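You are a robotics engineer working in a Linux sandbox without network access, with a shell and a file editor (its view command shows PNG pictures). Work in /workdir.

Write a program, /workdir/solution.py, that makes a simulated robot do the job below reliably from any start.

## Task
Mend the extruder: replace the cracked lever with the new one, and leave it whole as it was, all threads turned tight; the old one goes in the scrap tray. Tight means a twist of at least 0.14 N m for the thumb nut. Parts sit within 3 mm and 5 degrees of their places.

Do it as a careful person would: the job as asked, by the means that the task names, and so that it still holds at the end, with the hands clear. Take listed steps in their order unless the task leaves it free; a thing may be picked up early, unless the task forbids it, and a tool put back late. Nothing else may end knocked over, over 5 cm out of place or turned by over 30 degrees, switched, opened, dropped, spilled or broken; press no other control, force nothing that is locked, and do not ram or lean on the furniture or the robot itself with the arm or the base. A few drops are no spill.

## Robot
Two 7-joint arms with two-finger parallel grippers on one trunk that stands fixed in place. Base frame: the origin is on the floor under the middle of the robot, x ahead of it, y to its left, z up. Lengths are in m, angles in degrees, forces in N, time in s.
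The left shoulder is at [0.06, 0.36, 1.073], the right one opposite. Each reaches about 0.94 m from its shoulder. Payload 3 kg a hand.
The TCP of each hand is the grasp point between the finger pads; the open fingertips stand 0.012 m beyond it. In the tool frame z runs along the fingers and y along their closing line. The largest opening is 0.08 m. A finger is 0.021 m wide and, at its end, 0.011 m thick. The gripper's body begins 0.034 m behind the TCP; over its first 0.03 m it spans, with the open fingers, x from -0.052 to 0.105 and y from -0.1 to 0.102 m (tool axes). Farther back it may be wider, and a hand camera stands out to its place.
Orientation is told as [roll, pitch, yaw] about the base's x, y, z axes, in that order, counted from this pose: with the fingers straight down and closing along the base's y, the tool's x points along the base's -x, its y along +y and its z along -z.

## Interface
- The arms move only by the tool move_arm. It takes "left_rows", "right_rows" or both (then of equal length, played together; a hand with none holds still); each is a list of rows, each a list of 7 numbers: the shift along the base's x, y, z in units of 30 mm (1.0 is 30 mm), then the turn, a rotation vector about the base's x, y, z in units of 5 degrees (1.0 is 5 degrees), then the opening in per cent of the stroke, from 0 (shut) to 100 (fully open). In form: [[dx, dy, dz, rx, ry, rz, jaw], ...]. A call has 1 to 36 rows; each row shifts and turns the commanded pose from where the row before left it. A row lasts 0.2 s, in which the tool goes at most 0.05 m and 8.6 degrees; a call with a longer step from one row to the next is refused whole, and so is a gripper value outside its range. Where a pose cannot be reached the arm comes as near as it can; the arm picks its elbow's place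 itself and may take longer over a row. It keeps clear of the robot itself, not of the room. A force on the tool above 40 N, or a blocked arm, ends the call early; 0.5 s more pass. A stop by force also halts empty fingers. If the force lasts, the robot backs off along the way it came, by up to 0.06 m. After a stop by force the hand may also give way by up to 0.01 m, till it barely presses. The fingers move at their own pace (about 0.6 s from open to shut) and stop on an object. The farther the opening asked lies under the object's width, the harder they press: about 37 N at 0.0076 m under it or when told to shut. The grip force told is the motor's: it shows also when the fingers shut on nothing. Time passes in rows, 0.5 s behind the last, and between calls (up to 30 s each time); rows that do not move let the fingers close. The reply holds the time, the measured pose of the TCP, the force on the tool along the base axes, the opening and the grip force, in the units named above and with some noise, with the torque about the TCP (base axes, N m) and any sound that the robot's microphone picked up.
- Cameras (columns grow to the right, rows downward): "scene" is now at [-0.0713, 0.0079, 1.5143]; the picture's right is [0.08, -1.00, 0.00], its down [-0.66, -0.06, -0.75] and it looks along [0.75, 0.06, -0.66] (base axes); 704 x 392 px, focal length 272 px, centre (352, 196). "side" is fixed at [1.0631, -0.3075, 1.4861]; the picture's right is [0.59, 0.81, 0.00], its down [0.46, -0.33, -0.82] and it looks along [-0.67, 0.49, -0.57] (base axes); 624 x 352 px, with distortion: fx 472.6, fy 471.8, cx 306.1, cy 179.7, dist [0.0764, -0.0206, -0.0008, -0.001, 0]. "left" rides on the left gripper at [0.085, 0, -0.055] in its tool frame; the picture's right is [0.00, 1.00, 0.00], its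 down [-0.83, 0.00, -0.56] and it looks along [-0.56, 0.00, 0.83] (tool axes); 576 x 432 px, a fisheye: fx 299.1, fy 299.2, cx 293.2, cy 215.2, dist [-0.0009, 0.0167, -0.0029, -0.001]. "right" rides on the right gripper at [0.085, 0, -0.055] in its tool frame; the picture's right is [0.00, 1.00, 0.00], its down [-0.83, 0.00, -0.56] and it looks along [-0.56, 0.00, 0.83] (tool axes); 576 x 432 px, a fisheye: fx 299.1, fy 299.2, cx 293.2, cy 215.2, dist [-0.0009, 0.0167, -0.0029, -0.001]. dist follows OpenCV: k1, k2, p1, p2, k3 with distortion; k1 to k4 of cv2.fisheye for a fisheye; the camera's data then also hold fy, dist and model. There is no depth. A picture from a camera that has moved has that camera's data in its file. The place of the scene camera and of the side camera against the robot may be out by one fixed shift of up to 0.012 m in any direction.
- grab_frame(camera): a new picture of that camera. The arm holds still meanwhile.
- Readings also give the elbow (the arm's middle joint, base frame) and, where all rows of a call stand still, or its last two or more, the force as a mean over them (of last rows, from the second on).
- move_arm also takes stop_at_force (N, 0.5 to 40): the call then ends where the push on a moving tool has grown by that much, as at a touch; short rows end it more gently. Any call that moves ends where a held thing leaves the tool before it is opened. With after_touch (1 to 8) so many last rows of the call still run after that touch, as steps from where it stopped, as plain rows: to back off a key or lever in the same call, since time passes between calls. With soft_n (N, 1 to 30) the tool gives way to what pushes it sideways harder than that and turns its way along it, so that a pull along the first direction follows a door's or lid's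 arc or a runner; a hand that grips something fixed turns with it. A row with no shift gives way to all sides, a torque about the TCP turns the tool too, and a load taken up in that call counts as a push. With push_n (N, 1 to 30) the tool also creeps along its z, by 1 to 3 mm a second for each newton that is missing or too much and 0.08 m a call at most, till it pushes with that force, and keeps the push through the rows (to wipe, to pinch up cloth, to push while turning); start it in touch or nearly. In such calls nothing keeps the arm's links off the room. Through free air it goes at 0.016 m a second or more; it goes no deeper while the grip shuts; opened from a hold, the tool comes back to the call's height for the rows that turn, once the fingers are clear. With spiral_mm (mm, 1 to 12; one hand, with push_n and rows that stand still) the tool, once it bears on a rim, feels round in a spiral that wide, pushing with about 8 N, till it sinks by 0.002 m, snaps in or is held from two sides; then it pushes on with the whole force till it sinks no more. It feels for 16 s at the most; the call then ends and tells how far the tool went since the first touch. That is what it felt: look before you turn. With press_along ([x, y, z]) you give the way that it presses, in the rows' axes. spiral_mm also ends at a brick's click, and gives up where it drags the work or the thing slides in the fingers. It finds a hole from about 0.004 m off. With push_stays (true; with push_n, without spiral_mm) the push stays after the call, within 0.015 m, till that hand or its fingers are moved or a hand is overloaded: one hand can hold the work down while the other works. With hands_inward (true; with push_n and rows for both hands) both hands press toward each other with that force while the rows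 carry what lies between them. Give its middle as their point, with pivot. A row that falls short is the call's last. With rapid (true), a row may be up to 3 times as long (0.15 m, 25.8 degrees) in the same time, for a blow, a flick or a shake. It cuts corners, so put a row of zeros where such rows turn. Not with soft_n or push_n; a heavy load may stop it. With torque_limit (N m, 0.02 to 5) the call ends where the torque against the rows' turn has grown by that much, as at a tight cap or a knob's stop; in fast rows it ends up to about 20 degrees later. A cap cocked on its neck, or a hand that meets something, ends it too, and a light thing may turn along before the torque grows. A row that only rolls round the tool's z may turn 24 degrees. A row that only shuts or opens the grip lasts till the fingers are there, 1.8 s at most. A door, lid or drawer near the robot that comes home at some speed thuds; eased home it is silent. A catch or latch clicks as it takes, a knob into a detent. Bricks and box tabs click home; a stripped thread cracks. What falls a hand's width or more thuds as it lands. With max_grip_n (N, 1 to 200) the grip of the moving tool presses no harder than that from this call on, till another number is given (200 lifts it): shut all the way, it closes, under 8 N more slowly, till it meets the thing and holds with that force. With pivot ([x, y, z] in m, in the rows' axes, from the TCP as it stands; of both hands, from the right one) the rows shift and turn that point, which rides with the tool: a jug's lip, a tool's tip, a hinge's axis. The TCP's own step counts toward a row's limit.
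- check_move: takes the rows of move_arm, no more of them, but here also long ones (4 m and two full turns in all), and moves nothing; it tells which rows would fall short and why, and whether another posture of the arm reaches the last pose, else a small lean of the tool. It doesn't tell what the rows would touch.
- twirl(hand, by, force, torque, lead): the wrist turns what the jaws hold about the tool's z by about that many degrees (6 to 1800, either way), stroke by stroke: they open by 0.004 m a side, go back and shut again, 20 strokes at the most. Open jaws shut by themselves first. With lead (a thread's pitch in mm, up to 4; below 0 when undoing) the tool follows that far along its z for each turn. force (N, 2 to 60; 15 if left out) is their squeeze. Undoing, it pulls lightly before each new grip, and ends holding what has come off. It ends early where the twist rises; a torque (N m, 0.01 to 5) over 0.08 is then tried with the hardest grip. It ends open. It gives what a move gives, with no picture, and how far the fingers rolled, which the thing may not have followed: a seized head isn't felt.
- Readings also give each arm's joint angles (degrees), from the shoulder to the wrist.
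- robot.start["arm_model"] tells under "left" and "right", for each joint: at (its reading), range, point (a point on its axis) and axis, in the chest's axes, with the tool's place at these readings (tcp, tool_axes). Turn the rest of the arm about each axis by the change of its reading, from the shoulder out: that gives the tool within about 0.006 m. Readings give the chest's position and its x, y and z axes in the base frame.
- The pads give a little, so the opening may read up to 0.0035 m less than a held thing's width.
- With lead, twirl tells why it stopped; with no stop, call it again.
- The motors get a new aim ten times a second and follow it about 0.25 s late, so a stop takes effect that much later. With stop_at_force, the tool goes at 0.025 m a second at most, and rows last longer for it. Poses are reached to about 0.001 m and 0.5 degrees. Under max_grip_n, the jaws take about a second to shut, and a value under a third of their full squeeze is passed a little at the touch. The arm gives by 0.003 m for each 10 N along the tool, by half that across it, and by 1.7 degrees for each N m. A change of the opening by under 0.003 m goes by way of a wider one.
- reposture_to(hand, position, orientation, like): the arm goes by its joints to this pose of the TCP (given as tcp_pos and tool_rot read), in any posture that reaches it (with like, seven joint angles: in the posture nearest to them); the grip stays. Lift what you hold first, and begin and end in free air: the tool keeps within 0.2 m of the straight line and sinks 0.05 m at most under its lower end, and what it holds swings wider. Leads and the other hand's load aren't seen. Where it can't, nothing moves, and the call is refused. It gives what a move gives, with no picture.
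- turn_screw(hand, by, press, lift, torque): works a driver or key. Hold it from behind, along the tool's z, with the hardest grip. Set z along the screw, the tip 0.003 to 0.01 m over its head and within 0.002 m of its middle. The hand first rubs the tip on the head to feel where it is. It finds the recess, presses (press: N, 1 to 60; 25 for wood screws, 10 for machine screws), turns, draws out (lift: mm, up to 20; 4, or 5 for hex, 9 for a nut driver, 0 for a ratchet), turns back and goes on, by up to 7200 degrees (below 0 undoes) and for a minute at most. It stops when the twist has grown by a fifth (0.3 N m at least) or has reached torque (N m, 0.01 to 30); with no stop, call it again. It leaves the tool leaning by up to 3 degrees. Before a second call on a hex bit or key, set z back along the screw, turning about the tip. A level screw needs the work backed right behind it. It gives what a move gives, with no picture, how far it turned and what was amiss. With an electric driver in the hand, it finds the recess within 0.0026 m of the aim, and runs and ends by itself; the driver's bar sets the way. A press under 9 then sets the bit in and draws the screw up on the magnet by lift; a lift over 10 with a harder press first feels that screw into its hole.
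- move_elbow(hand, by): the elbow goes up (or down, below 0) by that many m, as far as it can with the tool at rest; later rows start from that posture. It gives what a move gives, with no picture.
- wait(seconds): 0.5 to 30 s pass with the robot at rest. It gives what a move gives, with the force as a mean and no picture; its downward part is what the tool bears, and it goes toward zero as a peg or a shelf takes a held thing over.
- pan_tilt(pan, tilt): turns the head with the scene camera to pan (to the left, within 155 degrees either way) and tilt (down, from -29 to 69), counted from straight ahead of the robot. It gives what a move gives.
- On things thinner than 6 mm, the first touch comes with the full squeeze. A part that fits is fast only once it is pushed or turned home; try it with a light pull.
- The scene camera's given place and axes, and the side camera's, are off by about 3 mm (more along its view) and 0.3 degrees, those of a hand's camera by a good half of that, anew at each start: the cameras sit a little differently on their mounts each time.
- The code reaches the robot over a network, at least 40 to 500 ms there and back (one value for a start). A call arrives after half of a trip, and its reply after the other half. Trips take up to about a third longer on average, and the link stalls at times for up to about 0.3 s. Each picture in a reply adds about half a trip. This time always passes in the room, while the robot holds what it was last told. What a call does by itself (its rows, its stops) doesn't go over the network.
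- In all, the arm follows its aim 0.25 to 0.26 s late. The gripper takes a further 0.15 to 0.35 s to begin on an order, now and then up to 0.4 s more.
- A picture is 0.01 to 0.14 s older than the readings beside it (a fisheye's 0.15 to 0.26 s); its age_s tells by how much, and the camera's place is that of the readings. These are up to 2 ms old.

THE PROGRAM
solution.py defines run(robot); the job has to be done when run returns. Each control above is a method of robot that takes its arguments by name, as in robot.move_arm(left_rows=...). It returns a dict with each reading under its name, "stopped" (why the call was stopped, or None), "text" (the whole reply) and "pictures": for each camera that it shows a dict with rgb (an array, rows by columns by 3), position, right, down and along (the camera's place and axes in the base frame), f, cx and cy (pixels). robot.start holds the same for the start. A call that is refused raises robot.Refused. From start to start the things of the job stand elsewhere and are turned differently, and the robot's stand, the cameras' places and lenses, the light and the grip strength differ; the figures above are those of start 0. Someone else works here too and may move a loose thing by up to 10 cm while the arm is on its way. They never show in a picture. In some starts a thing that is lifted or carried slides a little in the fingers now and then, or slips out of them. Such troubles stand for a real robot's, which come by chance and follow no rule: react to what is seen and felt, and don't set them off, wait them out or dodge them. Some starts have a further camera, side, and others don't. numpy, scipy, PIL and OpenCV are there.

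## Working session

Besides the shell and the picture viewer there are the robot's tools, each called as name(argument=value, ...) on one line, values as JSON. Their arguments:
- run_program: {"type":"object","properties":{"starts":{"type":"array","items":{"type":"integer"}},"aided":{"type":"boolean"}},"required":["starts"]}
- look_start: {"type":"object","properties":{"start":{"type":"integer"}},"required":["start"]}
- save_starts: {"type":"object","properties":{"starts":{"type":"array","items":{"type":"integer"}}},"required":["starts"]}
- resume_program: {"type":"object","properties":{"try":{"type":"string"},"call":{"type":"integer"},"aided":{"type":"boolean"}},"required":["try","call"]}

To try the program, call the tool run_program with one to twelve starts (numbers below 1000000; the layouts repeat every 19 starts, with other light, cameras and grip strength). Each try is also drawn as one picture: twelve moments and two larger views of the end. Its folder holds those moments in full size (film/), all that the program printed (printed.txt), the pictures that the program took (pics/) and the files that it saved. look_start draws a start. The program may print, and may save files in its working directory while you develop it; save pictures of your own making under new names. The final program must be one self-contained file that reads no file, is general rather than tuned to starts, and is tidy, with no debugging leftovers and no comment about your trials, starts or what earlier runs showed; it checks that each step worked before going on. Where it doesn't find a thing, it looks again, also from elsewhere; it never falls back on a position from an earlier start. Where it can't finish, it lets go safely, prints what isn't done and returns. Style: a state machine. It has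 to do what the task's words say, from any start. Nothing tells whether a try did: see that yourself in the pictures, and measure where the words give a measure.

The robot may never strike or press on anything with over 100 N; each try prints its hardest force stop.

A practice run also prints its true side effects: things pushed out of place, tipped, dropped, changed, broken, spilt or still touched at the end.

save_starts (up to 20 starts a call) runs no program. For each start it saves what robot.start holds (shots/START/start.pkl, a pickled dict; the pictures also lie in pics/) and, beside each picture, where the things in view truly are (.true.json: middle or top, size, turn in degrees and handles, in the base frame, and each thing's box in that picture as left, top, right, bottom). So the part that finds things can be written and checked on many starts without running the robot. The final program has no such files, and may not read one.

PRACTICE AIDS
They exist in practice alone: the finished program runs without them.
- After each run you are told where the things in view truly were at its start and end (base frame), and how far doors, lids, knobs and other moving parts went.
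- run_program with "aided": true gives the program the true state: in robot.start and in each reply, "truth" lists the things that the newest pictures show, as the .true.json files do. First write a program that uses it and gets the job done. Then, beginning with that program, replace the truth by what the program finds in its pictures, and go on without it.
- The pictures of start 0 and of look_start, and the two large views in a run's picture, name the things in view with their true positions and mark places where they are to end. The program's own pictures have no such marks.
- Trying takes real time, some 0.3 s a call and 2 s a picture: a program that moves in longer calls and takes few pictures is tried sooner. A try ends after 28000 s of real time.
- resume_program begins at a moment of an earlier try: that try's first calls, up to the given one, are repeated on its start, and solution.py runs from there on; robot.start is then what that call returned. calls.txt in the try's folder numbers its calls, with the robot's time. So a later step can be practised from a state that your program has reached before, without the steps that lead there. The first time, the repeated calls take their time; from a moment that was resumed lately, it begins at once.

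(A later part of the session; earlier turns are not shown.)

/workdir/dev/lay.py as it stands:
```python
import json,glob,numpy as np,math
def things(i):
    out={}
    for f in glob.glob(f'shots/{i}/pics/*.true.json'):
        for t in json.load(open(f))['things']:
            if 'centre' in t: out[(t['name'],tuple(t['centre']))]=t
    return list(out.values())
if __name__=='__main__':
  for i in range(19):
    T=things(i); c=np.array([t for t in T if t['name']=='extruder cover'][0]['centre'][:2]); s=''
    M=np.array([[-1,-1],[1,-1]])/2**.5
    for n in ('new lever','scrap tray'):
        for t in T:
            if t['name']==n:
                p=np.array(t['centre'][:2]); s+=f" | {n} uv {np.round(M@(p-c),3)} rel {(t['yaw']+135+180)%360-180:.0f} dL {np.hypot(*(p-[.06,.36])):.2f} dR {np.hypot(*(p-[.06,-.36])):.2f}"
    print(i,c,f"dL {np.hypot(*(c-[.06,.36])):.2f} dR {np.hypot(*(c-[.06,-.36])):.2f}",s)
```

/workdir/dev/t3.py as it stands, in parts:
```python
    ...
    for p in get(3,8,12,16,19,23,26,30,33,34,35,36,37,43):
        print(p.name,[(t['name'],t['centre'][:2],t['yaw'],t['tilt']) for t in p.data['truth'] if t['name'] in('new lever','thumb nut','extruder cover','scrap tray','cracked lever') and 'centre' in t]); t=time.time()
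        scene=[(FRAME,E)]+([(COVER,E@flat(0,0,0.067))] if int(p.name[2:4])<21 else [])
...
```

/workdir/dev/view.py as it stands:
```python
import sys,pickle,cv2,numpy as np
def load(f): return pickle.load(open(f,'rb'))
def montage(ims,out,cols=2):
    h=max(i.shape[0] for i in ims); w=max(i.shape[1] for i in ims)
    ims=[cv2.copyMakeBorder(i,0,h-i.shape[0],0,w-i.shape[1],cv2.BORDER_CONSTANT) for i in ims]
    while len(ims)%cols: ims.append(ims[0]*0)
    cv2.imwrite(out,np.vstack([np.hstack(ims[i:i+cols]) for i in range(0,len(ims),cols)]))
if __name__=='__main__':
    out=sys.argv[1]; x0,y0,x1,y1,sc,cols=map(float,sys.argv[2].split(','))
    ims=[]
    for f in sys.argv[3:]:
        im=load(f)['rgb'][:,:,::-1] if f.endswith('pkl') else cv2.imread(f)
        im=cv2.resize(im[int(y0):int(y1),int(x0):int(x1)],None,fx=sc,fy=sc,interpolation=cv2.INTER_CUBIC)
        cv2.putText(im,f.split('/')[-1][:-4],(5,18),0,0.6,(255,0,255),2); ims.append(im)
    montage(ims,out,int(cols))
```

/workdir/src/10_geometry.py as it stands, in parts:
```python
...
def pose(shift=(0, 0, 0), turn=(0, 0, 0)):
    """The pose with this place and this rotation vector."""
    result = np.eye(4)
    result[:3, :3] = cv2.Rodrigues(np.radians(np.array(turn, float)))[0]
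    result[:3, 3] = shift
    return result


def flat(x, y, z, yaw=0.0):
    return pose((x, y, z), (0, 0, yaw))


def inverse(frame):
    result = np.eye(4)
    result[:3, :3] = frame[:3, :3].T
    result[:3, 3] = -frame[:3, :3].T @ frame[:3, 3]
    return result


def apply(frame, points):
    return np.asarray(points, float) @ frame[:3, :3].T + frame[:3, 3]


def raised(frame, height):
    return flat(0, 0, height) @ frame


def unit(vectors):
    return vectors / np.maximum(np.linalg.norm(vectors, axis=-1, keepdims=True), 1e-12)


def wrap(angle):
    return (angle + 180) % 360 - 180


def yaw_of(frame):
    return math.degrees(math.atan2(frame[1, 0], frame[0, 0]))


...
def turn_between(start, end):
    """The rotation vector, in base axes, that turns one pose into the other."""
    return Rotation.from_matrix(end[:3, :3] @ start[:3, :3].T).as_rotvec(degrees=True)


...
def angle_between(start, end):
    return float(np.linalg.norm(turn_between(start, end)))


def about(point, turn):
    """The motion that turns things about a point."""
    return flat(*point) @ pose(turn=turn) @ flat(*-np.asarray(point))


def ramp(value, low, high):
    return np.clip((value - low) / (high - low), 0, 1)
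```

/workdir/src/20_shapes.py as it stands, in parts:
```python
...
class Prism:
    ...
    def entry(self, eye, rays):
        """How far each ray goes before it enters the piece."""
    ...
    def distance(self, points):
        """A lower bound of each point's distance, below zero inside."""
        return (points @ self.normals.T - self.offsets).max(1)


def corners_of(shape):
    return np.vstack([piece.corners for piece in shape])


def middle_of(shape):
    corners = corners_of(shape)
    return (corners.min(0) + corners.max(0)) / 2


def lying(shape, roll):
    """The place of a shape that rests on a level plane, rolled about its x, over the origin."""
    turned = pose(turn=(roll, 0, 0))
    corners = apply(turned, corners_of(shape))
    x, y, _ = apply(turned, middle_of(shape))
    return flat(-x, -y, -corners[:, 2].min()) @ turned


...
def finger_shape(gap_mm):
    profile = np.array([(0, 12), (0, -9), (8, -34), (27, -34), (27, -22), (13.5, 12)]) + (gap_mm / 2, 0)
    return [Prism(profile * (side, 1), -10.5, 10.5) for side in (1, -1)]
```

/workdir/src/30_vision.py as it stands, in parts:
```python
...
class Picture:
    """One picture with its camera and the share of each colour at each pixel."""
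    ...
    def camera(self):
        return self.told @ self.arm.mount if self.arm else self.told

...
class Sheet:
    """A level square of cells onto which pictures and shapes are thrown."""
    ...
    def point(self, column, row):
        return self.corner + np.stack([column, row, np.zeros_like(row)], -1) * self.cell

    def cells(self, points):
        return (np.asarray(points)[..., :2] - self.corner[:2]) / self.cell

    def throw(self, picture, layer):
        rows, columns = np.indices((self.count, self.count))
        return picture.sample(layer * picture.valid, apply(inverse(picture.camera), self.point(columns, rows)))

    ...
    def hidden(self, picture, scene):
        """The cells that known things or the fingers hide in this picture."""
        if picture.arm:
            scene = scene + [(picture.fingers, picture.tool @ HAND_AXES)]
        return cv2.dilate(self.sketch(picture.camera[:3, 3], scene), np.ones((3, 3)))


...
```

```bash
cd /workdir; cat > src/00_head.py <<'E'
"""Mends the extruder: the cracked lever goes in the scrap tray and the new one takes its place.

The things are found by fitting their shapes to the hand cameras' pictures. A
state machine undoes the thumb nuts, lifts the cover, swaps the levers, refits
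the cover and tightens the nuts. Each step is checked by sight or by feel; one
that did not work is taken up again from what is then seen.
"""

E
cat > src/40_arm.py <<'E'


# ---------------------------------------------------------------------------
# Arms
# ---------------------------------------------------------------------------

STROKE = 0.08
ROW_SHIFT, ROW_TURN, MOST_ROWS = 0.03, 5.0, 36
STEEPEST_TURN, STEEPEST_ROLL = 8.2, 23.5
WRIST_MIDDLE, WRIST_SPAN = -57.0, 147.0
WRIST_BEHIND, WRIST_ASIDE, WRIST_REACH = 0.207, 0.088, 0.705


class Setback(Exception):
    """A step did not work out."""


def lean_and_yaw(tool):
    """Splits a tool's orientation into a yaw with the fingers down and the lean that follows it."""
    axis = np.cross(-UP, tool[:3, 2])
    lean = unit(axis) * math.degrees(math.atan2(np.linalg.norm(axis), -tool[2, 2]))
    return lean, yaw_of(pose(turn=-lean) @ tool @ FINGERS_DOWN)


class Arm:
    """One arm with its gripper and its camera."""

    def __init__(self, robot, side):
        self.robot, self.side, self.reply = robot, side, robot.start
        self.sense = 1 if side == "left" else -1
        model = robot.start["arm_model"][side]
        self.shoulder = np.dot(model["point"][1], robot.start["chest axes"]) + robot.start["chest position"]
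        self.wrist_range = model["range"][6]
        self.opening = STROKE
        self.mount, self.calibrated = np.eye(4), False

    def reading(self, name):
        return np.array(self.reply[f"{self.side}_{name}"], float)

    @property
    def tool(self):
        turn = Rotation.from_euler("xyz", self.reading("tool_rot"), degrees=True).as_rotvec(degrees=True)
        return pose(self.reading("tcp_pos"), turn) @ FINGERS_DOWN

    @property
    def gap(self):
        return float(self.reading("finger_gap"))

    @property
    def wrist(self):
        return float(self.reading("joint angles")[6])

    def posture(self, tools):
        """For tool poses: the last joint's angle with the elbow up, and how far the arm is stretched."""
        along, ahead = tools[..., :3, 2], -tools[..., :3, 0]
        flange = tools[..., :3, 3] - WRIST_BEHIND * along - self.shoulder
        forearm = unit(flange * (1, 1, 0)) - 0.3 * UP
        radial = unit(forearm - (forearm * along).sum(-1, keepdims=True) * along)
        angle = np.degrees(np.arctan2((np.cross(ahead, radial) * along).sum(-1), (radial * ahead).sum(-1)))
        wrist = WRIST_MIDDLE + wrap(self.sense * angle - WRIST_MIDDLE)
        return wrist, np.linalg.norm(flange - WRIST_ASIDE * radial, axis=-1)

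    def strain(self, tools):
        """How awkward tool poses are for this arm; infinite where it can't take them."""
        wrist, reach = self.posture(tools)
        wound = np.abs(wrist - WRIST_MIDDLE)
        cost = 0.5 * ramp(reach, 0.55, WRIST_REACH) + 2 * ramp(reach, 0.68, WRIST_REACH)
        cost = cost + 0.2 * wound / WRIST_SPAN + 2 * ramp(wound, WRIST_SPAN - 25, WRIST_SPAN)
        return np.where((reach < WRIST_REACH) & (wound < WRIST_SPAN) & (tools[..., 2, 2] < -0.6), cost, np.inf)

    def room(self, way):
        """How far the wrist can turn anticlockwise (way 1) or clockwise (way -1), seen from above."""
        low, high = self.wrist_range
        return high - 16 - self.wrist if way * self.sense > 0 else self.wrist - low - 20

    def play(self, poses, **options):
        """Moves by the steps from each pose to the next. True if something stopped the arm."""
        jaw = 100 * self.opening / STROKE
        rows = [np.r_[(end - start)[:3, 3] / ROW_SHIFT, turn_between(start, end) / ROW_TURN, jaw].tolist()
                for start, end in zip(poses, poses[1:])]
        for first in range(0, len(rows), MOST_ROWS):
            self.reply = self.robot.move_arm(**{f"{self.side}_rows": rows[first:first + MOST_ROWS]}, **options)
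            if self.reply["stopped"]:
                return True
        return False

    def path_to(self, target, step):
        """A straight path that turns the way for which the wrist has room."""
        start = self.tool
        (lean, yaw), (end_lean, end_yaw) = lean_and_yaw(start), lean_and_yaw(target)
        wrist, end_wrist = self.posture(start)[0], self.posture(target)[0]
        swing = wrap(end_yaw - yaw)
        if abs(wrap(end_wrist - wrist)) > 20:
            unwinding = self.sense * (end_wrist - self.wrist)
            swing = unwinding + wrap(swing - unwinding)
        shift = (target - start)[:3, 3]
        turn = abs(swing) + np.linalg.norm(end_lean - lean)
        count = max(1, math.ceil(np.linalg.norm(shift) / step), math.ceil(turn / STEEPEST_TURN))
        return [pose(start[:3, 3] + share * shift, lean + share * (end_lean - lean))
                @ flat(0, 0, 0, yaw + share * swing) @ FINGERS_DOWN for share in np.linspace(0, 1, count + 1)]

    def go(self, target, step=0.04, **options):
        """Goes to a pose through free air."""
        for _ in range(2):
            if self.play(self.path_to(target, step), **options):
                raise Setback(self.reply["stopped"])
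            if np.linalg.norm((self.tool - target)[:3, 3]) < 5 * MM and angle_between(self.tool, target) < 2:
                return
        raise Setback(f"the {self.side} arm did not arrive")

    def shift(self, vector, step=0.01, rest=0, **options):
        """Shifts the tool and stands still for `rest` rows. True if something stopped it."""
        count = max(1, math.ceil(np.linalg.norm(vector) / step))
        shares = np.r_[np.linspace(0, 1, count + 1), np.ones(rest)]
        return self.play([flat(*share * np.asarray(vector)) for share in shares], **options)

    def roll(self, angle, step=STEEPEST_ROLL, axis=None, rest=0, **options):
        """Turns about the upright through the TCP or another point. True if something stopped it."""
        start = self.tool
        axis = start[:3, 3] if axis is None else axis
        shares = np.r_[np.linspace(0, 1, max(1, math.ceil(abs(angle) / step)) + 1), np.ones(rest)]
        return self.play([about(axis, share * angle * UP) @ start for share in shares], **options)

    def align(self, point, over, within):
        """Brings a point that rides with the tool right over a point of the room."""
        for _ in range(4):
            error = (over - apply(self.tool, point)) * (1, 1, 0)
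            if np.linalg.norm(error) < within:
                return
            self.shift(error, rest=1)

    def set_fingers(self, opening, squeeze=200):
        self.opening = opening
        self.shift(np.zeros(3), max_grip_n=squeeze)

    def pull(self, height):
        """Rises a little and tells how hard something holds the tool back."""
        self.shift(height * UP, rest=3)
        return -float(self.reading("mean force")[2])

    def twist(self, count):
        """The mean torque against a clockwise turn."""
        readings = [self.reading("torque")[2]]
        for _ in range(count - 1):
            self.reply = self.robot.wait(seconds=0.5)
            readings.append(self.reading("torque")[2])
        return float(np.mean(readings))

    def look(self):
        self.reply = self.robot.wait(seconds=0.5)
        return Picture(self.robot.grab_frame(camera=self.side)["pictures"][self.side], self)

    def raise_elbow(self):
        """Frees the wrist's range again if the elbow has sunk to the side."""
        if abs(wrap(self.wrist - self.posture(self.tool)[0])) > 28:
            self.reply = self.robot.move_elbow(hand=self.side, by=0.1)

    def park(self):
        self.go(flat(*self.shoulder + (0.33, 0.04 * self.sense, 0.18)) @ FINGERS_DOWN)
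E
cat > src/50_bench.py <<'E'


# ---------------------------------------------------------------------------
# What is known of the bench
# ---------------------------------------------------------------------------

# A handle is a place to grip, in the part's axes and in mm: its middle, the closing
# line, the width along it, and how far below the middle the fingertips may go.
Handle = collections.namedtuple("Handle", "point across width depth cost")
X, Y = np.eye(3)[:2]

NUT_HANDLES = [Handle((0, 0, 6), (math.sin(turn), math.cos(turn), 0), 19.5, 4, 0) for turn in np.arange(5) * np.pi / 5]
COVER_HANDLES = [Handle((0, 14, 11.4), Y, 11.6, 3.4, 0), Handle((0, 14, 11.4), X, 35.6, 3.4, 4)]
LEVER_HANDLES = [Handle((along, 0, 6), across, width, 5, cost)
                 for along, cost in ((71, 0), (77, 0.6), (60, 0.3), (49, 0.3), (39, 0.3))
                 for across, width in ((Y, 10.9), (UP, 12))]


class Part:
    """A loose thing: it rests somewhere, sits in its seat or is in a hand."""

    def __init__(self, name, shape, colour, area, handles=(), rolls=(0,), period=360, key=(0, 0, 0), entry=0):
        self.name, self.shape, self.colour, self.area = name, shape, colour, area * MM ** 2
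        self.handles, self.rolls, self.period = handles, rolls, period
        self.key, self.entry = np.array(key) * MM, entry * MM
        self.middle = middle_of(shape)
        self.radius = np.linalg.norm((corners_of(shape) - self.middle)[:, :2], axis=1).max()
        self.rest = self.seat = self.arm = self.held = self.width = None
        self.lost, self.tight = True, False

    @property
    def place(self):
        return self.arm.tool @ self.held if self.arm else self.rest

    @property
    def centre(self):
        return apply(self.place, self.middle)

    def lies_at(self, place, seat=None):
        self.rest, self.seat, self.arm, self.lost = place, seat, None, False


class Bench:
    """The extruder, the loose things and the bare wood between them."""

    def __init__(self, extruder):
        self.nuts = [Part("thumb nut", NUT, "grey", 340, NUT_HANDLES, period=36, entry=5.5) for _ in STUDS]
        self.cover = Part("cover", COVER, "green", 4900, COVER_HANDLES, key=(0, STUDS[0][1], 0), entry=11.5)
        self.old_lever, self.new_lever = (
            Part(name, shape, shape[0].colour, 1200, LEVER_HANDLES, rolls=(0, 180, -90), entry=13)
            for name, shape in (("cracked lever", OLD_LEVER), ("new lever", NEW_LEVER)))
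        self.tray = Part("scrap tray", TRAY, "red", 10000, period=180)
        self.parts = [*self.nuts, self.cover, self.old_lever, self.new_lever, self.tray]
        for part, seat in zip(self.parts, (*NUT_SEATS, COVER_SEAT, LEVER_SEAT)):
            part.seat = seat
        self.put_extruder(extruder)
        self.map = Sheet(extruder[:3, 3], 0.3, 0.004)
        self.seen, self.bare = np.zeros((2, self.map.count, self.map.count))

    def put_extruder(self, place):
        self.extruder, self.level = place, place[2, 3]
        for part in self.parts:
            if part.seat:
                part.lies_at(self.seat_place(part.seat), part.seat)

    def seat_place(self, seat):
        return self.extruder @ flat(*np.array(seat) * MM)

    def in_seat(self, seat):
        return next((part for part in self.parts if part.seat == seat), None)

    def scene(self, *without):
        return [(FRAME, self.extruder)] + [(part.shape, part.place) for part in self.parts
                                           if not part.lost and part not in without]

    def solid_points(self, *without):
        """Points on the edges of all that a hand could run into."""
        return np.vstack([apply(place, piece.edges[0]) for shape, place in self.scene(*without)
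                          for piece in (TRAY_WALLS if shape is TRAY else shape)])

    def note_wood(self, picture):
        rows, columns = np.indices(self.seen.shape)
        steep = unit(picture.camera[:3, 3] - self.map.point(columns, rows))[..., 2] > 0.5
        shown = steep * (1 - self.map.hidden(picture, self.scene()))
        self.seen += shown * self.map.throw(picture, np.ones_like(picture.valid))
        self.bare += shown * self.map.throw(picture, picture.share["wood"])

    def rule_out(self, point):
        cv2.circle(self.bare, np.round(self.map.cells(point)).astype(int).tolist(), 6, 0, -1)

    def free_places(self, part):
        """Places on bare wood where a part can be set down upright, with their costs."""
        taken = cv2.blur((self.bare < 0.7 * np.maximum(self.seen, 0.5)).astype(np.float32), (3, 3)) > 0.45
        taken[[0, -1]] = taken[:, [0, -1]] = True
        room = cv2.distanceTransform((~taken).astype(np.uint8), cv2.DIST_L2, 5) * self.map.cell - part.radius
        rows, columns = np.indices(room.shape)[:, ::3, ::3].reshape(2, -1)
        spots, room = self.map.point(columns, rows), room[rows, columns]
        solid = self.solid_points(part)[::4, :2]
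        others = np.array([np.linalg.norm(solid - spot[:2], axis=1).min() for spot in spots]) - part.radius
        away = np.linalg.norm((spots - self.extruder[:3, 3])[:, :2], axis=1)
        costs = 8 * away + 2 * ramp(-room, -0.04, -0.004) + 3 * ramp(-others, -0.06, -0.015)
        costs[(room < 0.004) | (others < 0.015)] = np.inf
        best = [index for index in np.argsort(costs)[:50] if np.isfinite(costs[index])]
        return [(costs[index], flat(*spots[index, :2], self.level, yaw) @ lying(part.shape, 0))
                for index in best for yaw in range(0, 360, 30)]

    def places_in_tray(self):
        """Places for the cracked lever on the tray's floor, with their costs."""
        lever = self.old_lever
        roll = min(lever.rolls, key=lambda roll: -(lever.place[2, :3] @ pose(turn=(roll, 0, 0))[2, :3]))
        return [(abs(turn) / 20 + abs(aside) * 50,
                 self.tray.place @ flat(0, aside, TRAY[0].z0, turn + half_turn) @ lying(lever.shape, roll))
                for half_turn in (0, 180) for turn, aside in ((0, 0), (-15, 0), (15, 0), (0, -0.007), (0, 0.007))]

    def in_tray(self, part):
        if part.arm or part.lost or self.tray.lost:
            return False
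        corners = apply(inverse(self.tray.place) @ part.place, corners_of(part.shape))
        return bool((np.abs(corners[:, :2]) < corners_of(TRAY).max(0)[:2]).all())


# ---------------------------------------------------------------------------
# Choosing an arm, a grip and a place
# ---------------------------------------------------------------------------

HOVER = 0.028
FINGERTIP = np.array([(x, y, 12) for x in (-10.5, 10.5) for y in (-1, 1)]) * MM

# `tool` is the tool's pose in the part's axes as it closes, `held` the part's in the tool's once it has.
Grip = collections.namedtuple("Grip", "cost tool held width opening")
Move = collections.namedtuple("Move", "arm grip place")


def grips_of(part, place):
    """All the ways to take a part that lies at this place."""
    grips, back = [], inverse(place)
    for handle, side in itertools.product(part.handles, (1, -1)):
        across = side * place[:3, :3] @ handle.across
        if abs(across[2]) > 0.4:
            continue
        along = unit(across * across[2] - UP)
        square = np.eye(4)
        square[:3] = np.c_[np.cross(across, along), across, along, apply(place, np.array(handle.point) * MM)]
        for pitch, skew in itertools.product((0, 15, -15, 30, -30, 42), (0, 10, -10)):
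            pitched = square @ pose(turn=(0, pitch, 0))
            closing = about(square[:3, 3], skew * unit(square[:3, 0] * (1, 1, 0))) @ pitched
            opening = (handle.width + 11 + abs(skew) / 3) * MM
            tips = FINGERTIP * (1, opening / 2 / MM + 13.5, 1)
            lowest = (tips @ closing[2, :3]).min()
            backed = flat(0, 0, (lowest + handle.depth * MM) / -closing[2, 2])
            camera_at_tail = (back @ pitched)[0, 0] > 0 and part.handles is LEVER_HANDLES
            cost = handle.cost + (abs(pitch) / 15) ** 1.5 * 0.8 + abs(skew) / 4 + 0.5 * camera_at_tail
            grips.append(Grip(cost, back @ closing @ backed, inverse(back @ pitched @ backed), handle.width * MM, opening))
    return grips


class Planner:
    """Plans the moves of one part on the bench as it is now."""

    def __init__(self, bench, part, arms):
        """`arms` holds what it costs to use each arm."""
        self.bench, self.part, self.arms = bench, part, arms
        self.solid = bench.solid_points(part)

    def hand_is_clear(self, tool, opening):
        hand = tool @ HAND_AXES
        points = apply(inverse(hand), self.solid)
        for shape, margin in ((finger_shape(round(opening / MM)), 0.5 * MM), (HAND_BODY, 5 * MM)):
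            if apply(hand, corners_of(shape))[:, 2].min() < self.bench.level + margin:
                return False
            if any(piece.distance(points).min() < margin for piece in shape):
                return False
        return True

    def strain(self, arm, tools):
        """The strain at tool poses, on the way there included."""
        above = tools.copy()
        above[..., 2, 3] = np.maximum(above[..., 2, 3], self.bench.level + TRAVEL_HEIGHT)
        return np.maximum(arm.strain(tools), arm.strain(above))

    def holds(self, start):
        """Each arm's grips on the part, with the costs of taking it at the start; None is where it is now."""
        part = self.part
        if start is None and part.arm:
            grip = Grip(0, inverse(part.held), part.held, part.width, part.width + 11 * MM)
            return [(part.arm, [grip], np.zeros(1))]
        start = part.place if start is None else start
        grips = grips_of(part, start)
        if not grips:
            return []
        tools, costs = start @ np.array([grip.tool for grip in grips]), np.array([grip.cost for grip in grips])
        return [(arm, grips, costs + cost + self.strain(arm, tools)) for arm, cost in self.arms.items()]

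    def moves(self, goals, start=None, upright=False):
        """The moves to any of the goals, the cheapest first, each with its cost."""
        if not goals:
            return
        places, options = np.array([place for _, place in goals]), []
        for arm, grips, costs in self.holds(start):
            for grip, cost in zip(grips, costs):
                if np.isfinite(cost):
                    tools = places @ inverse(grip.held)
                    totals = cost + self.strain(arm, tools) + [extra for extra, _ in goals]
                    totals[upright & (tools[:, 2, 2] > -0.96)] = np.inf
                    options += [(totals[index], arm, grip, places[index]) for index in np.nonzero(np.isfinite(totals))[0]]
        taken_at, can_take = self.part.place if start is None else start, {}
        for total, arm, grip, place in sorted(options, key=lambda option: option[0]):
            if id(grip) not in can_take:
                in_hand = start is None and self.part.arm
                can_take[id(grip)] = in_hand or self.hand_is_clear(taken_at @ grip.tool, grip.opening)
            if can_take[id(grip)] and self.hand_is_clear(place @ inverse(grip.held), grip.opening):
                yield total, Move(arm, grip, place)

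    def direct(self, goals, start=None, upright=False):
        return next(self.moves(goals, start, upright), (np.inf, None))

    def stopover(self, goals, upright=False):
        """The best move to a free place from which the part can go on to a goal."""
        best, onward = (np.inf, None), {}
        for total, move in self.moves(self.bench.free_places(self.part)):
            if total >= best[0] or len(onward) >= (12 if best[1] else 150):
                break
            if move.place.tobytes() not in onward:
                onward[move.place.tobytes()] = cost = self.direct(goals, move.place, upright)[0]
                best = min(best, (total + cost, move), key=lambda entry: entry[0])
        return best
E
sed -i 's/^HOVER = 0.028$/HOVER, TRAVEL_HEIGHT = 0.028, 0.125/' src/50_bench.py
cat > dev/t8.py <<'E'
exec(open('dev/lib.py').read())
import time
from lay import things
class R: pass
def setup(i):
    s=pickle.load(open(f'shots/{i}/start.pkl','rb')); r=R(); r.start=s; T={t['name']:t for t in things(i)}
    c=T['extruder cover']['centre']; b=Bench(flat(c[0],c[1],0.9,-135))
    t=T['new lever']; b.new_lever.lies_at(flat(*t['centre'][:2],0.9,t['yaw'])@lying(NEW_LEVER,0))
    t=T.get('scrap tray',{'centre':[0.617,-0.061],'yaw':-132}); b.tray.lies_at(flat(*t['centre'][:2],0.9,t['yaw']))
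    rows,cols=np.indices(b.seen.shape); uv=apply(inverse(b.extruder),b.map.point(cols,rows))
    b.seen[:]=1; b.bare[:]=(uv[...,1]>-0.11)&(uv[...,1]<0.17)&(uv[...,0]<0.2)
    return b,[Arm(r,'left'),Arm(r,'right')]
def show(b,c,m):
    if m is None: return 'NONE'
    t=m.grip.tool; l,y=lean_and_yaw(t); return f'{c:.1f} {m.arm.side} at {(t[:3,3]*1000).round(0)} lean {l.round(0)} yaw {y:.0f} -> {(apply(inverse(b.extruder),m.place[:3,3])*1000).round(0)[:2]} {wrap(yaw_of(m.place)+135):.0f}'
if __name__=='__main__':
  for i in range(19):
    b,arms=setup(i); t=time.time(); print('start',i)
    A={a:0 for a in arms}
    for p in (*b.nuts,b.cover):
        seat=b.seat_place(p.seat); goals=[(0,seat@flat(0,0,0,y)) for y in range(0,360,36 if p.period==36 else 360)]
        if p.period==36:
            p.arm=min(arms,key=lambda a:a.posture(seat@FINGERS_DOWN)[1]); p.held=inverse(flat(0,0,0.014)@FINGERS_DOWN); p.width=0.0195
        c,m=Planner(b,p,A).stopover(goals if p.period!=36 else [(0,raised(g,0.02)) for _,g in goals]); print('   ',p.name,show(b,c,m),f'{time.time()-t:.1f}s')
        if m: p.lies_at(m.place)
    for p,goals in ((b.old_lever,b.places_in_tray()),(b.new_lever,[(0,b.seat_place(LEVER_SEAT))])):
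        P=Planner(b,p,A); c,m=P.direct(goals); print('   ',p.name,show(b,c,m),f'{time.time()-t:.1f}s')
        if c>4: c2,m2=P.stopover(goals); print('      via',show(b,c2,m2),f'{time.time()-t:.1f}s')
        p.lies_at(goals[0][1])
E
python3 dev/t8.py
```

```text
start 0
    thumb nut 1.7 left at [ 0.  0. 14.] lean [ 0. -0.  0.] yaw 0 -> [-127.  -59.] 75 2.4s
    thumb nut 2.1 left at [ 0.  0. 14.] lean [ 0. -0.  0.] yaw 0 -> [-127.   25.] 15 4.3s
    cover 4.2 left at [ 0. 14. 20.] lean [ 0. -0.  0.] yaw -0 -> [-229.  -25.] 165 5.4s
    cracked lever NONE 7.0s
      via 9.0 left at [73. -0. 15.] lean [-0. 15.  0.] yaw 0 -> [-221.  105.] -45 13.3s
    new lever 0.3 left at [71.  0. 13.] lean [ 0. -0.  0.] yaw -0 -> [-21.  15.] 0 13.6s
start 1
    thumb nut 1.5 left at [ 0.  0. 14.] lean [ 0. -0.  0.] yaw 0 -> [-127.  -59.] 75 2.5s
    thumb nut 1.9 left at [ 0.  0. 14.] lean [ 0. -0.  0.] yaw 0 -> [-127.   25.] 15 5.0s
    cover 3.3 left at [ 0. 14. 20.] lean [ 0. -0.  0.] yaw -0 -> [-238.  -17.] 105 6.3s
    cracked lever NONE 7.6s
      via 8.2 left at [71. -0. 13.] lean [ 0. -0.  0.] yaw -0 -> [-127.  130.] -45 11.1s
    new lever 0.2 left at [71.  0. 13.] lean [ 0. -0.  0.] yaw -0 -> [-21.  15.] 0 11.2s
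start 2
    thumb nut 1.3 right at [ 0.  0. 14.] lean [ 0. -0.  0.] yaw 0 -> [127. -59.] -165 3.6s
    thumb nut 1.8 right at [ 0.  0. 14.] lean [ 0. -0.  0.] yaw 0 -> [-51. 119.] -105 6.0s
    cover 5.9 left at [ 3. 14. 22.] lean [-0. 15.  0.] yaw 0 -> [-280.  -25.] -45 7.1s
    cracked lever NONE 8.1s
      via 14.2 right at [69. -0. 15.] lean [  0. -15.   0.] yaw -180 -> [-93.  56.] 135 36.7s
    new lever 4.2 left at [67.  2. 20.] lean [-10. -15.   0.] yaw 1 -> [-21.  15.] 0 36.9s
      via 4.3 left at [39.  0. 13.] lean [ 0. -0.  0.] yaw 0 -> [-182.  -33.] 15 40.1s
start 3
    thumb nut 1.3 left at [ 0.  0. 14.] lean [ 0. -0.  0.] yaw 0 -> [-127.  -59.] 45 3.0s
    thumb nut 1.7 left at [ 0.  0. 14.] lean [ 0. -0.  0.] yaw 0 -> [-127.   25.] 15 5.5s
    cover 2.9 left at [ 0. 14. 20.] lean [ 0. -0.  0.] yaw -0 -> [-238.  -17.] 75 6.7s
    cracked lever NONE 7.8s
      via 7.2 left at [71. -0. 13.] lean [ 0. -0.  0.] yaw -0 -> [-212.  113.] -45 12.4s
    new lever 0.2 left at [71.  0. 13.] lean [ 0. -0.  0.] yaw 0 -> [-21.  15.] 0 12.7s
start 4
    thumb nut 1.7 left at [ 0.  0. 14.] lean [ 0. -0.  0.] yaw 0 -> [-127.  -59.] 45 3.1s
    thumb nut 2.0 right at [ 0.  0. 14.] lean [ 0. -0.  0.] yaw 0 -> [-51. 119.] -105 4.7s
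    cover 3.7 left at [-0. 14. 20.] lean [ 0. -0.  0.] yaw -0 -> [-238.  -17.] 165 6.3s
    cracked lever NONE 7.2s
      via 7.9 left at [71. -0. 13.] lean [ 0. -0.  0.] yaw -0 -> [-153.   88.] -45 14.1s
    new lever 5.9 right at [81.  2. 20.] lean [-10.  15.   0.] yaw -1 -> [-21.  15.] 0 14.5s
      via 8.1 right at [81.  2. 20.] lean [-10.  15.   0.] yaw -1 -> [-178.  113.] -45 17.7s
start 5
    thumb nut 2.5 left at [ 0.  0. 14.] lean [ 0. -0.  0.] yaw 0 -> [127. -59.] 15 3.6s
    thumb nut 2.3 left at [ 0.  0. 14.] lean [ 0. -0.  0.] yaw 0 -> [136.  17.] 45 6.2s
    cover 7.7 left at [ 3. 14. 22.] lean [-0. 15.  0.] yaw 0 -> [-187.  -34.] -45 7.5s
    cracked lever NONE 8.0s
      via NONE 12.7s
    new lever NONE 13.0s
      via NONE 13.8s
start 6
    thumb nut 1.8 right at [ 0.  0. 14.] lean [ 0. -0.  0.] yaw 0 -> [-127.  -59.] -105 2.8s
    thumb nut 1.8 right at [ 0.  0. 14.] lean [ 0. -0.  0.] yaw 0 -> [-68. 119.] 165 5.4s
    cover 3.3 left at [ 0. 14. 20.] lean [ 0. -0.  0.] yaw -0 -> [-238.  -17.] 75 6.8s
    cracked lever NONE 8.2s
      via 8.5 left at [71. -0. 13.] lean [ 0. -0.  0.] yaw -0 -> [-91.  14.] 165 21.0s
    new lever 0.6 left at [71.  0. 13.] lean [ 0. -0.  0.] yaw 0 -> [-21.  15.] 0 21.3s
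start 7
    thumb nut 1.3 left at [ 0.  0. 14.] lean [ 0. -0.  0.] yaw 0 -> [-127.  -59.] 75 1.9s
    thumb nut 1.7 left at [ 0.  0. 14.] lean [ 0. -0.  0.] yaw 0 -> [-127.   25.] 15 4.2s
    cover 3.0 left at [ 0. 14. 20.] lean [ 0. -0.  0.] yaw -0 -> [-238.  -17.] 75 5.3s
    cracked lever NONE 7.4s
      via 11.4 left at [71.  0. 13.] lean [ 0. -0.  0.] yaw -0 -> [-138.  114.] -15 22.5s
    new lever 1.0 left at [71.  0. 13.] lean [ 0. -0.  0.] yaw 0 -> [-21.  15.] 0 22.7s
start 8
    thumb nut 1.7 left at [ 0.  0. 14.] lean [ 0. -0.  0.] yaw 0 -> [-127.  -59.] 75 2.3s
    thumb nut 2.1 left at [ 0.  0. 14.] lean [ 0. -0.  0.] yaw 0 -> [-127.   25.] 15 4.4s
    cover 4.2 left at [ 0. 14. 20.] lean [ 0. -0.  0.] yaw -0 -> [-229.  -25.] 165 5.4s
    cracked lever NONE 7.0s
      via 8.9 left at [73.  0. 15.] lean [-0. 15.  0.] yaw 0 -> [-221.  105.] -45 12.8s
    new lever NONE 13.4s
      via 4.9 left at [39.  0. 13.] lean [ 0. -0.  0.] yaw 0 -> [116. -85.] 45 18.1s
start 9
    thumb nut 1.3 left at [ 0.  0. 14.] lean [ 0. -0.  0.] yaw 0 -> [127. -42.] 15 3.2s
    thumb nut 1.4 left at [ 0.  0. 14.] lean [ 0. -0.  0.] yaw 0 -> [-127.  -59.] 75 6.0s
    cover 3.2 left at [ 0. 14. 20.] lean [ 0. -0.  0.] yaw -0 -> [-178.   42.] 165 7.3s
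    cracked lever NONE 9.2s
      via 9.7 left at [71. -0. 13.] lean [ 0. -0.  0.] yaw -0 -> [-317.  -76.] 45 24.4s
    new lever NONE 25.1s
      via 11.0 left at [29.  0. 17.] lean [ -0. -42.   0.] yaw 180 -> [-263.  -79.] 135 28.3s
start 10
    thumb nut 1.6 left at [ 0.  0. 14.] lean [ 0. -0.  0.] yaw 0 -> [127. -59.] 15 4.5s
    thumb nut 2.0 left at [ 0.  0. 14.] lean [ 0. -0.  0.] yaw 0 -> [153.  17.] 45 6.2s
    cover 7.2 left at [-3. 14. 22.] lean [  0. -15.   0.] yaw 0 -> [-272.  -34.] 135 7.5s
    cracked lever NONE 8.2s
      via NONE 46.5s
    new lever 1.7 left at [69.  0. 15.] lean [  0. -15.   0.] yaw 0 -> [-21.  15.] 0 46.6s
start 11
    thumb nut 1.7 left at [ 0.  0. 14.] lean [ 0. -0.  0.] yaw 0 -> [-170.  -51.] 75 3.0s
    thumb nut 1.6 left at [ 0.  0. 14.] lean [ 0. -0.  0.] yaw 0 -> [ 68. 119.] 105 4.3s
    cover 3.3 left at [ 0. 14. 20.] lean [ 0. -0.  0.] yaw -0 -> [-195.   59.] 165 5.7s
    cracked lever NONE 6.9s
      via 7.3 left at [71. -0. 13.] lean [ 0. -0.  0.] yaw -0 -> [-263.  -79.] 135 15.4s
    new lever 5.8 left at [81.  2. 20.] lean [-10.  15.   0.] yaw -1 -> [-21.  15.] 0 15.8s
      via 10.2 left at [81.  2. 20.] lean [-10.  15.   0.] yaw -1 -> [-325.  -39.] -15 18.7s
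start 12
    thumb nut 1.1 left at [ 0.  0. 14.] lean [ 0. -0.  0.] yaw 0 -> [127. -42.] 15 0.7s
    thumb nut 1.2 right at [ 0.  0. 14.] lean [ 0. -0.  0.] yaw 0 -> [ -0. 119.] -105 2.6s
    cover 3.2 left at [-0. 14. 20.] lean [ 0. -0.  0.] yaw -0 -> [-280.   -8.] 75 3.9s
    cracked lever NONE 5.3s
      via 5.4 left at [71.  0. 13.] lean [ 0. -0.  0.] yaw -0 -> [-187.  122.] -45 10.6s
    new lever 1.5 left at [71.  0. 13.] lean [ 0. -0.  0.] yaw -0 -> [-21.  15.] 0 10.8s
start 13
    thumb nut 1.6 left at [ 0.  0. 14.] lean [ 0. -0.  0.] yaw 0 -> [127. -59.] 15 3.6s
    thumb nut 3.6 left at [ 0.  0. 14.] lean [ 0. -0.  0.] yaw 0 -> [-127.   -8.] 45 5.6s
    cover 5.6 left at [ 3. 14. 22.] lean [-0. 15.  0.] yaw 0 -> [-246.  -25.] -45 6.7s
    cracked lever NONE 7.5s
      via 16.3 left at [71. -0. 17.] lean [  0. -30.   0.] yaw -180 -> [-127.   39.] 135 27.9s
    new lever 1.6 left at [73.  0. 15.] lean [ 0. 15. -0.] yaw 0 -> [-21.  15.] 0 28.2s
start 14
    thumb nut 1.2 left at [ 0.  0. 14.] lean [ 0. -0.  0.] yaw 0 -> [127. -42.] 15 2.4s
    thumb nut 2.0 left at [ 0.  0. 14.] lean [ 0. -0.  0.] yaw 0 -> [-127.   59.] 15 4.9s
    cover 3.7 left at [ 0. 14. 20.] lean [ 0. -0.  0.] yaw -0 -> [-280.   -8.] 105 6.5s
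    cracked lever NONE 7.8s
      via 7.7 left at [71. -0. 13.] lean [ 0. -0.  0.] yaw -0 -> [-229.   96.] -45 12.3s
    new lever 0.5 left at [71.  0. 13.] lean [ 0. -0.  0.] yaw 0 -> [-21.  15.] 0 12.5s
start 15
    thumb nut 1.3 left at [ 0.  0. 14.] lean [ 0. -0.  0.] yaw 0 -> [-127.  -59.] 75 2.0s
    thumb nut 1.7 left at [ 0.  0. 14.] lean [ 0. -0.  0.] yaw 0 -> [-127.   25.] 15 4.6s
    cover 3.0 left at [ 0. 14. 20.] lean [ 0. -0.  0.] yaw -0 -> [-238.  -17.] 75 5.9s
    cracked lever NONE 7.6s
      via 8.6 left at [71.  0. 13.] lean [ 0. -0.  0.] yaw -0 -> [-212.  113.] -45 13.9s
    new lever 0.1 left at [71.  0. 13.] lean [ 0. -0.  0.] yaw -0 -> [-21.  15.] 0 14.1s
start 16
    thumb nut 2.1 left at [ 0.  0. 14.] lean [ 0. -0.  0.] yaw 0 -> [-127.  -59.] 75 2.1s
    thumb nut NONE 2.4s
    cover 5.5 left at [-3. 14. 22.] lean [  0. -15.   0.] yaw 0 -> [-238.  -17.] 135 3.4s
    cracked lever NONE 4.3s
      via 9.5 left at [73. -0. 15.] lean [-0. 15.  0.] yaw 0 -> [-170.   71.] -45 8.3s
    new lever 1.8 right at [71.  0. 13.] lean [ 0. -0.  0.] yaw -0 -> [-21.  15.] 0 8.5s
start 17
    thumb nut 1.7 left at [ 0.  0. 14.] lean [ 0. -0.  0.] yaw 0 -> [-127.  -59.] 45 3.0s
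    thumb nut 1.8 right at [ 0.  0. 14.] lean [ 0. -0.  0.] yaw 0 -> [-17. 119.] -105 5.5s
    cover 3.7 left at [-0. 14. 20.] lean [ 0. -0.  0.] yaw -0 -> [-238.  -17.] 165 6.6s
    cracked lever NONE 7.8s
      via 6.6 left at [71. -0. 13.] lean [ 0. -0.  0.] yaw -0 -> [-153.   88.] -45 12.3s
    new lever 5.3 right at [75.  2. 20.] lean [-10.  15.   0.] yaw -1 -> [-21.  15.] 0 12.6s
      via 7.3 right at [75.  2. 20.] lean [-10.  15.   0.] yaw -1 -> [-170.  122.] -45 15.4s
start 18
    thumb nut 1.1 left at [ 0.  0. 14.] lean [ 0. -0.  0.] yaw 0 -> [-127.  -25.] 45 1.0s
    thumb nut 1.7 left at [ 0.  0. 14.] lean [ 0. -0.  0.] yaw 0 -> [-127.   59.] 15 4.0s
    cover 2.6 left at [ 0. 14. 20.] lean [ 0. -0.  0.] yaw -0 -> [-246.   -8.] 75 5.4s
    cracked lever NONE 7.0s
      via 7.5 left at [71.  0. 13.] lean [ 0. -0.  0.] yaw -0 -> [-229.  130.] -45 11.7s
    new lever 3.5 left at [67. -2. 20.] lean [ 10. -15.   0.] yaw -1 -> [-21.  15.] 0 12.2s
```

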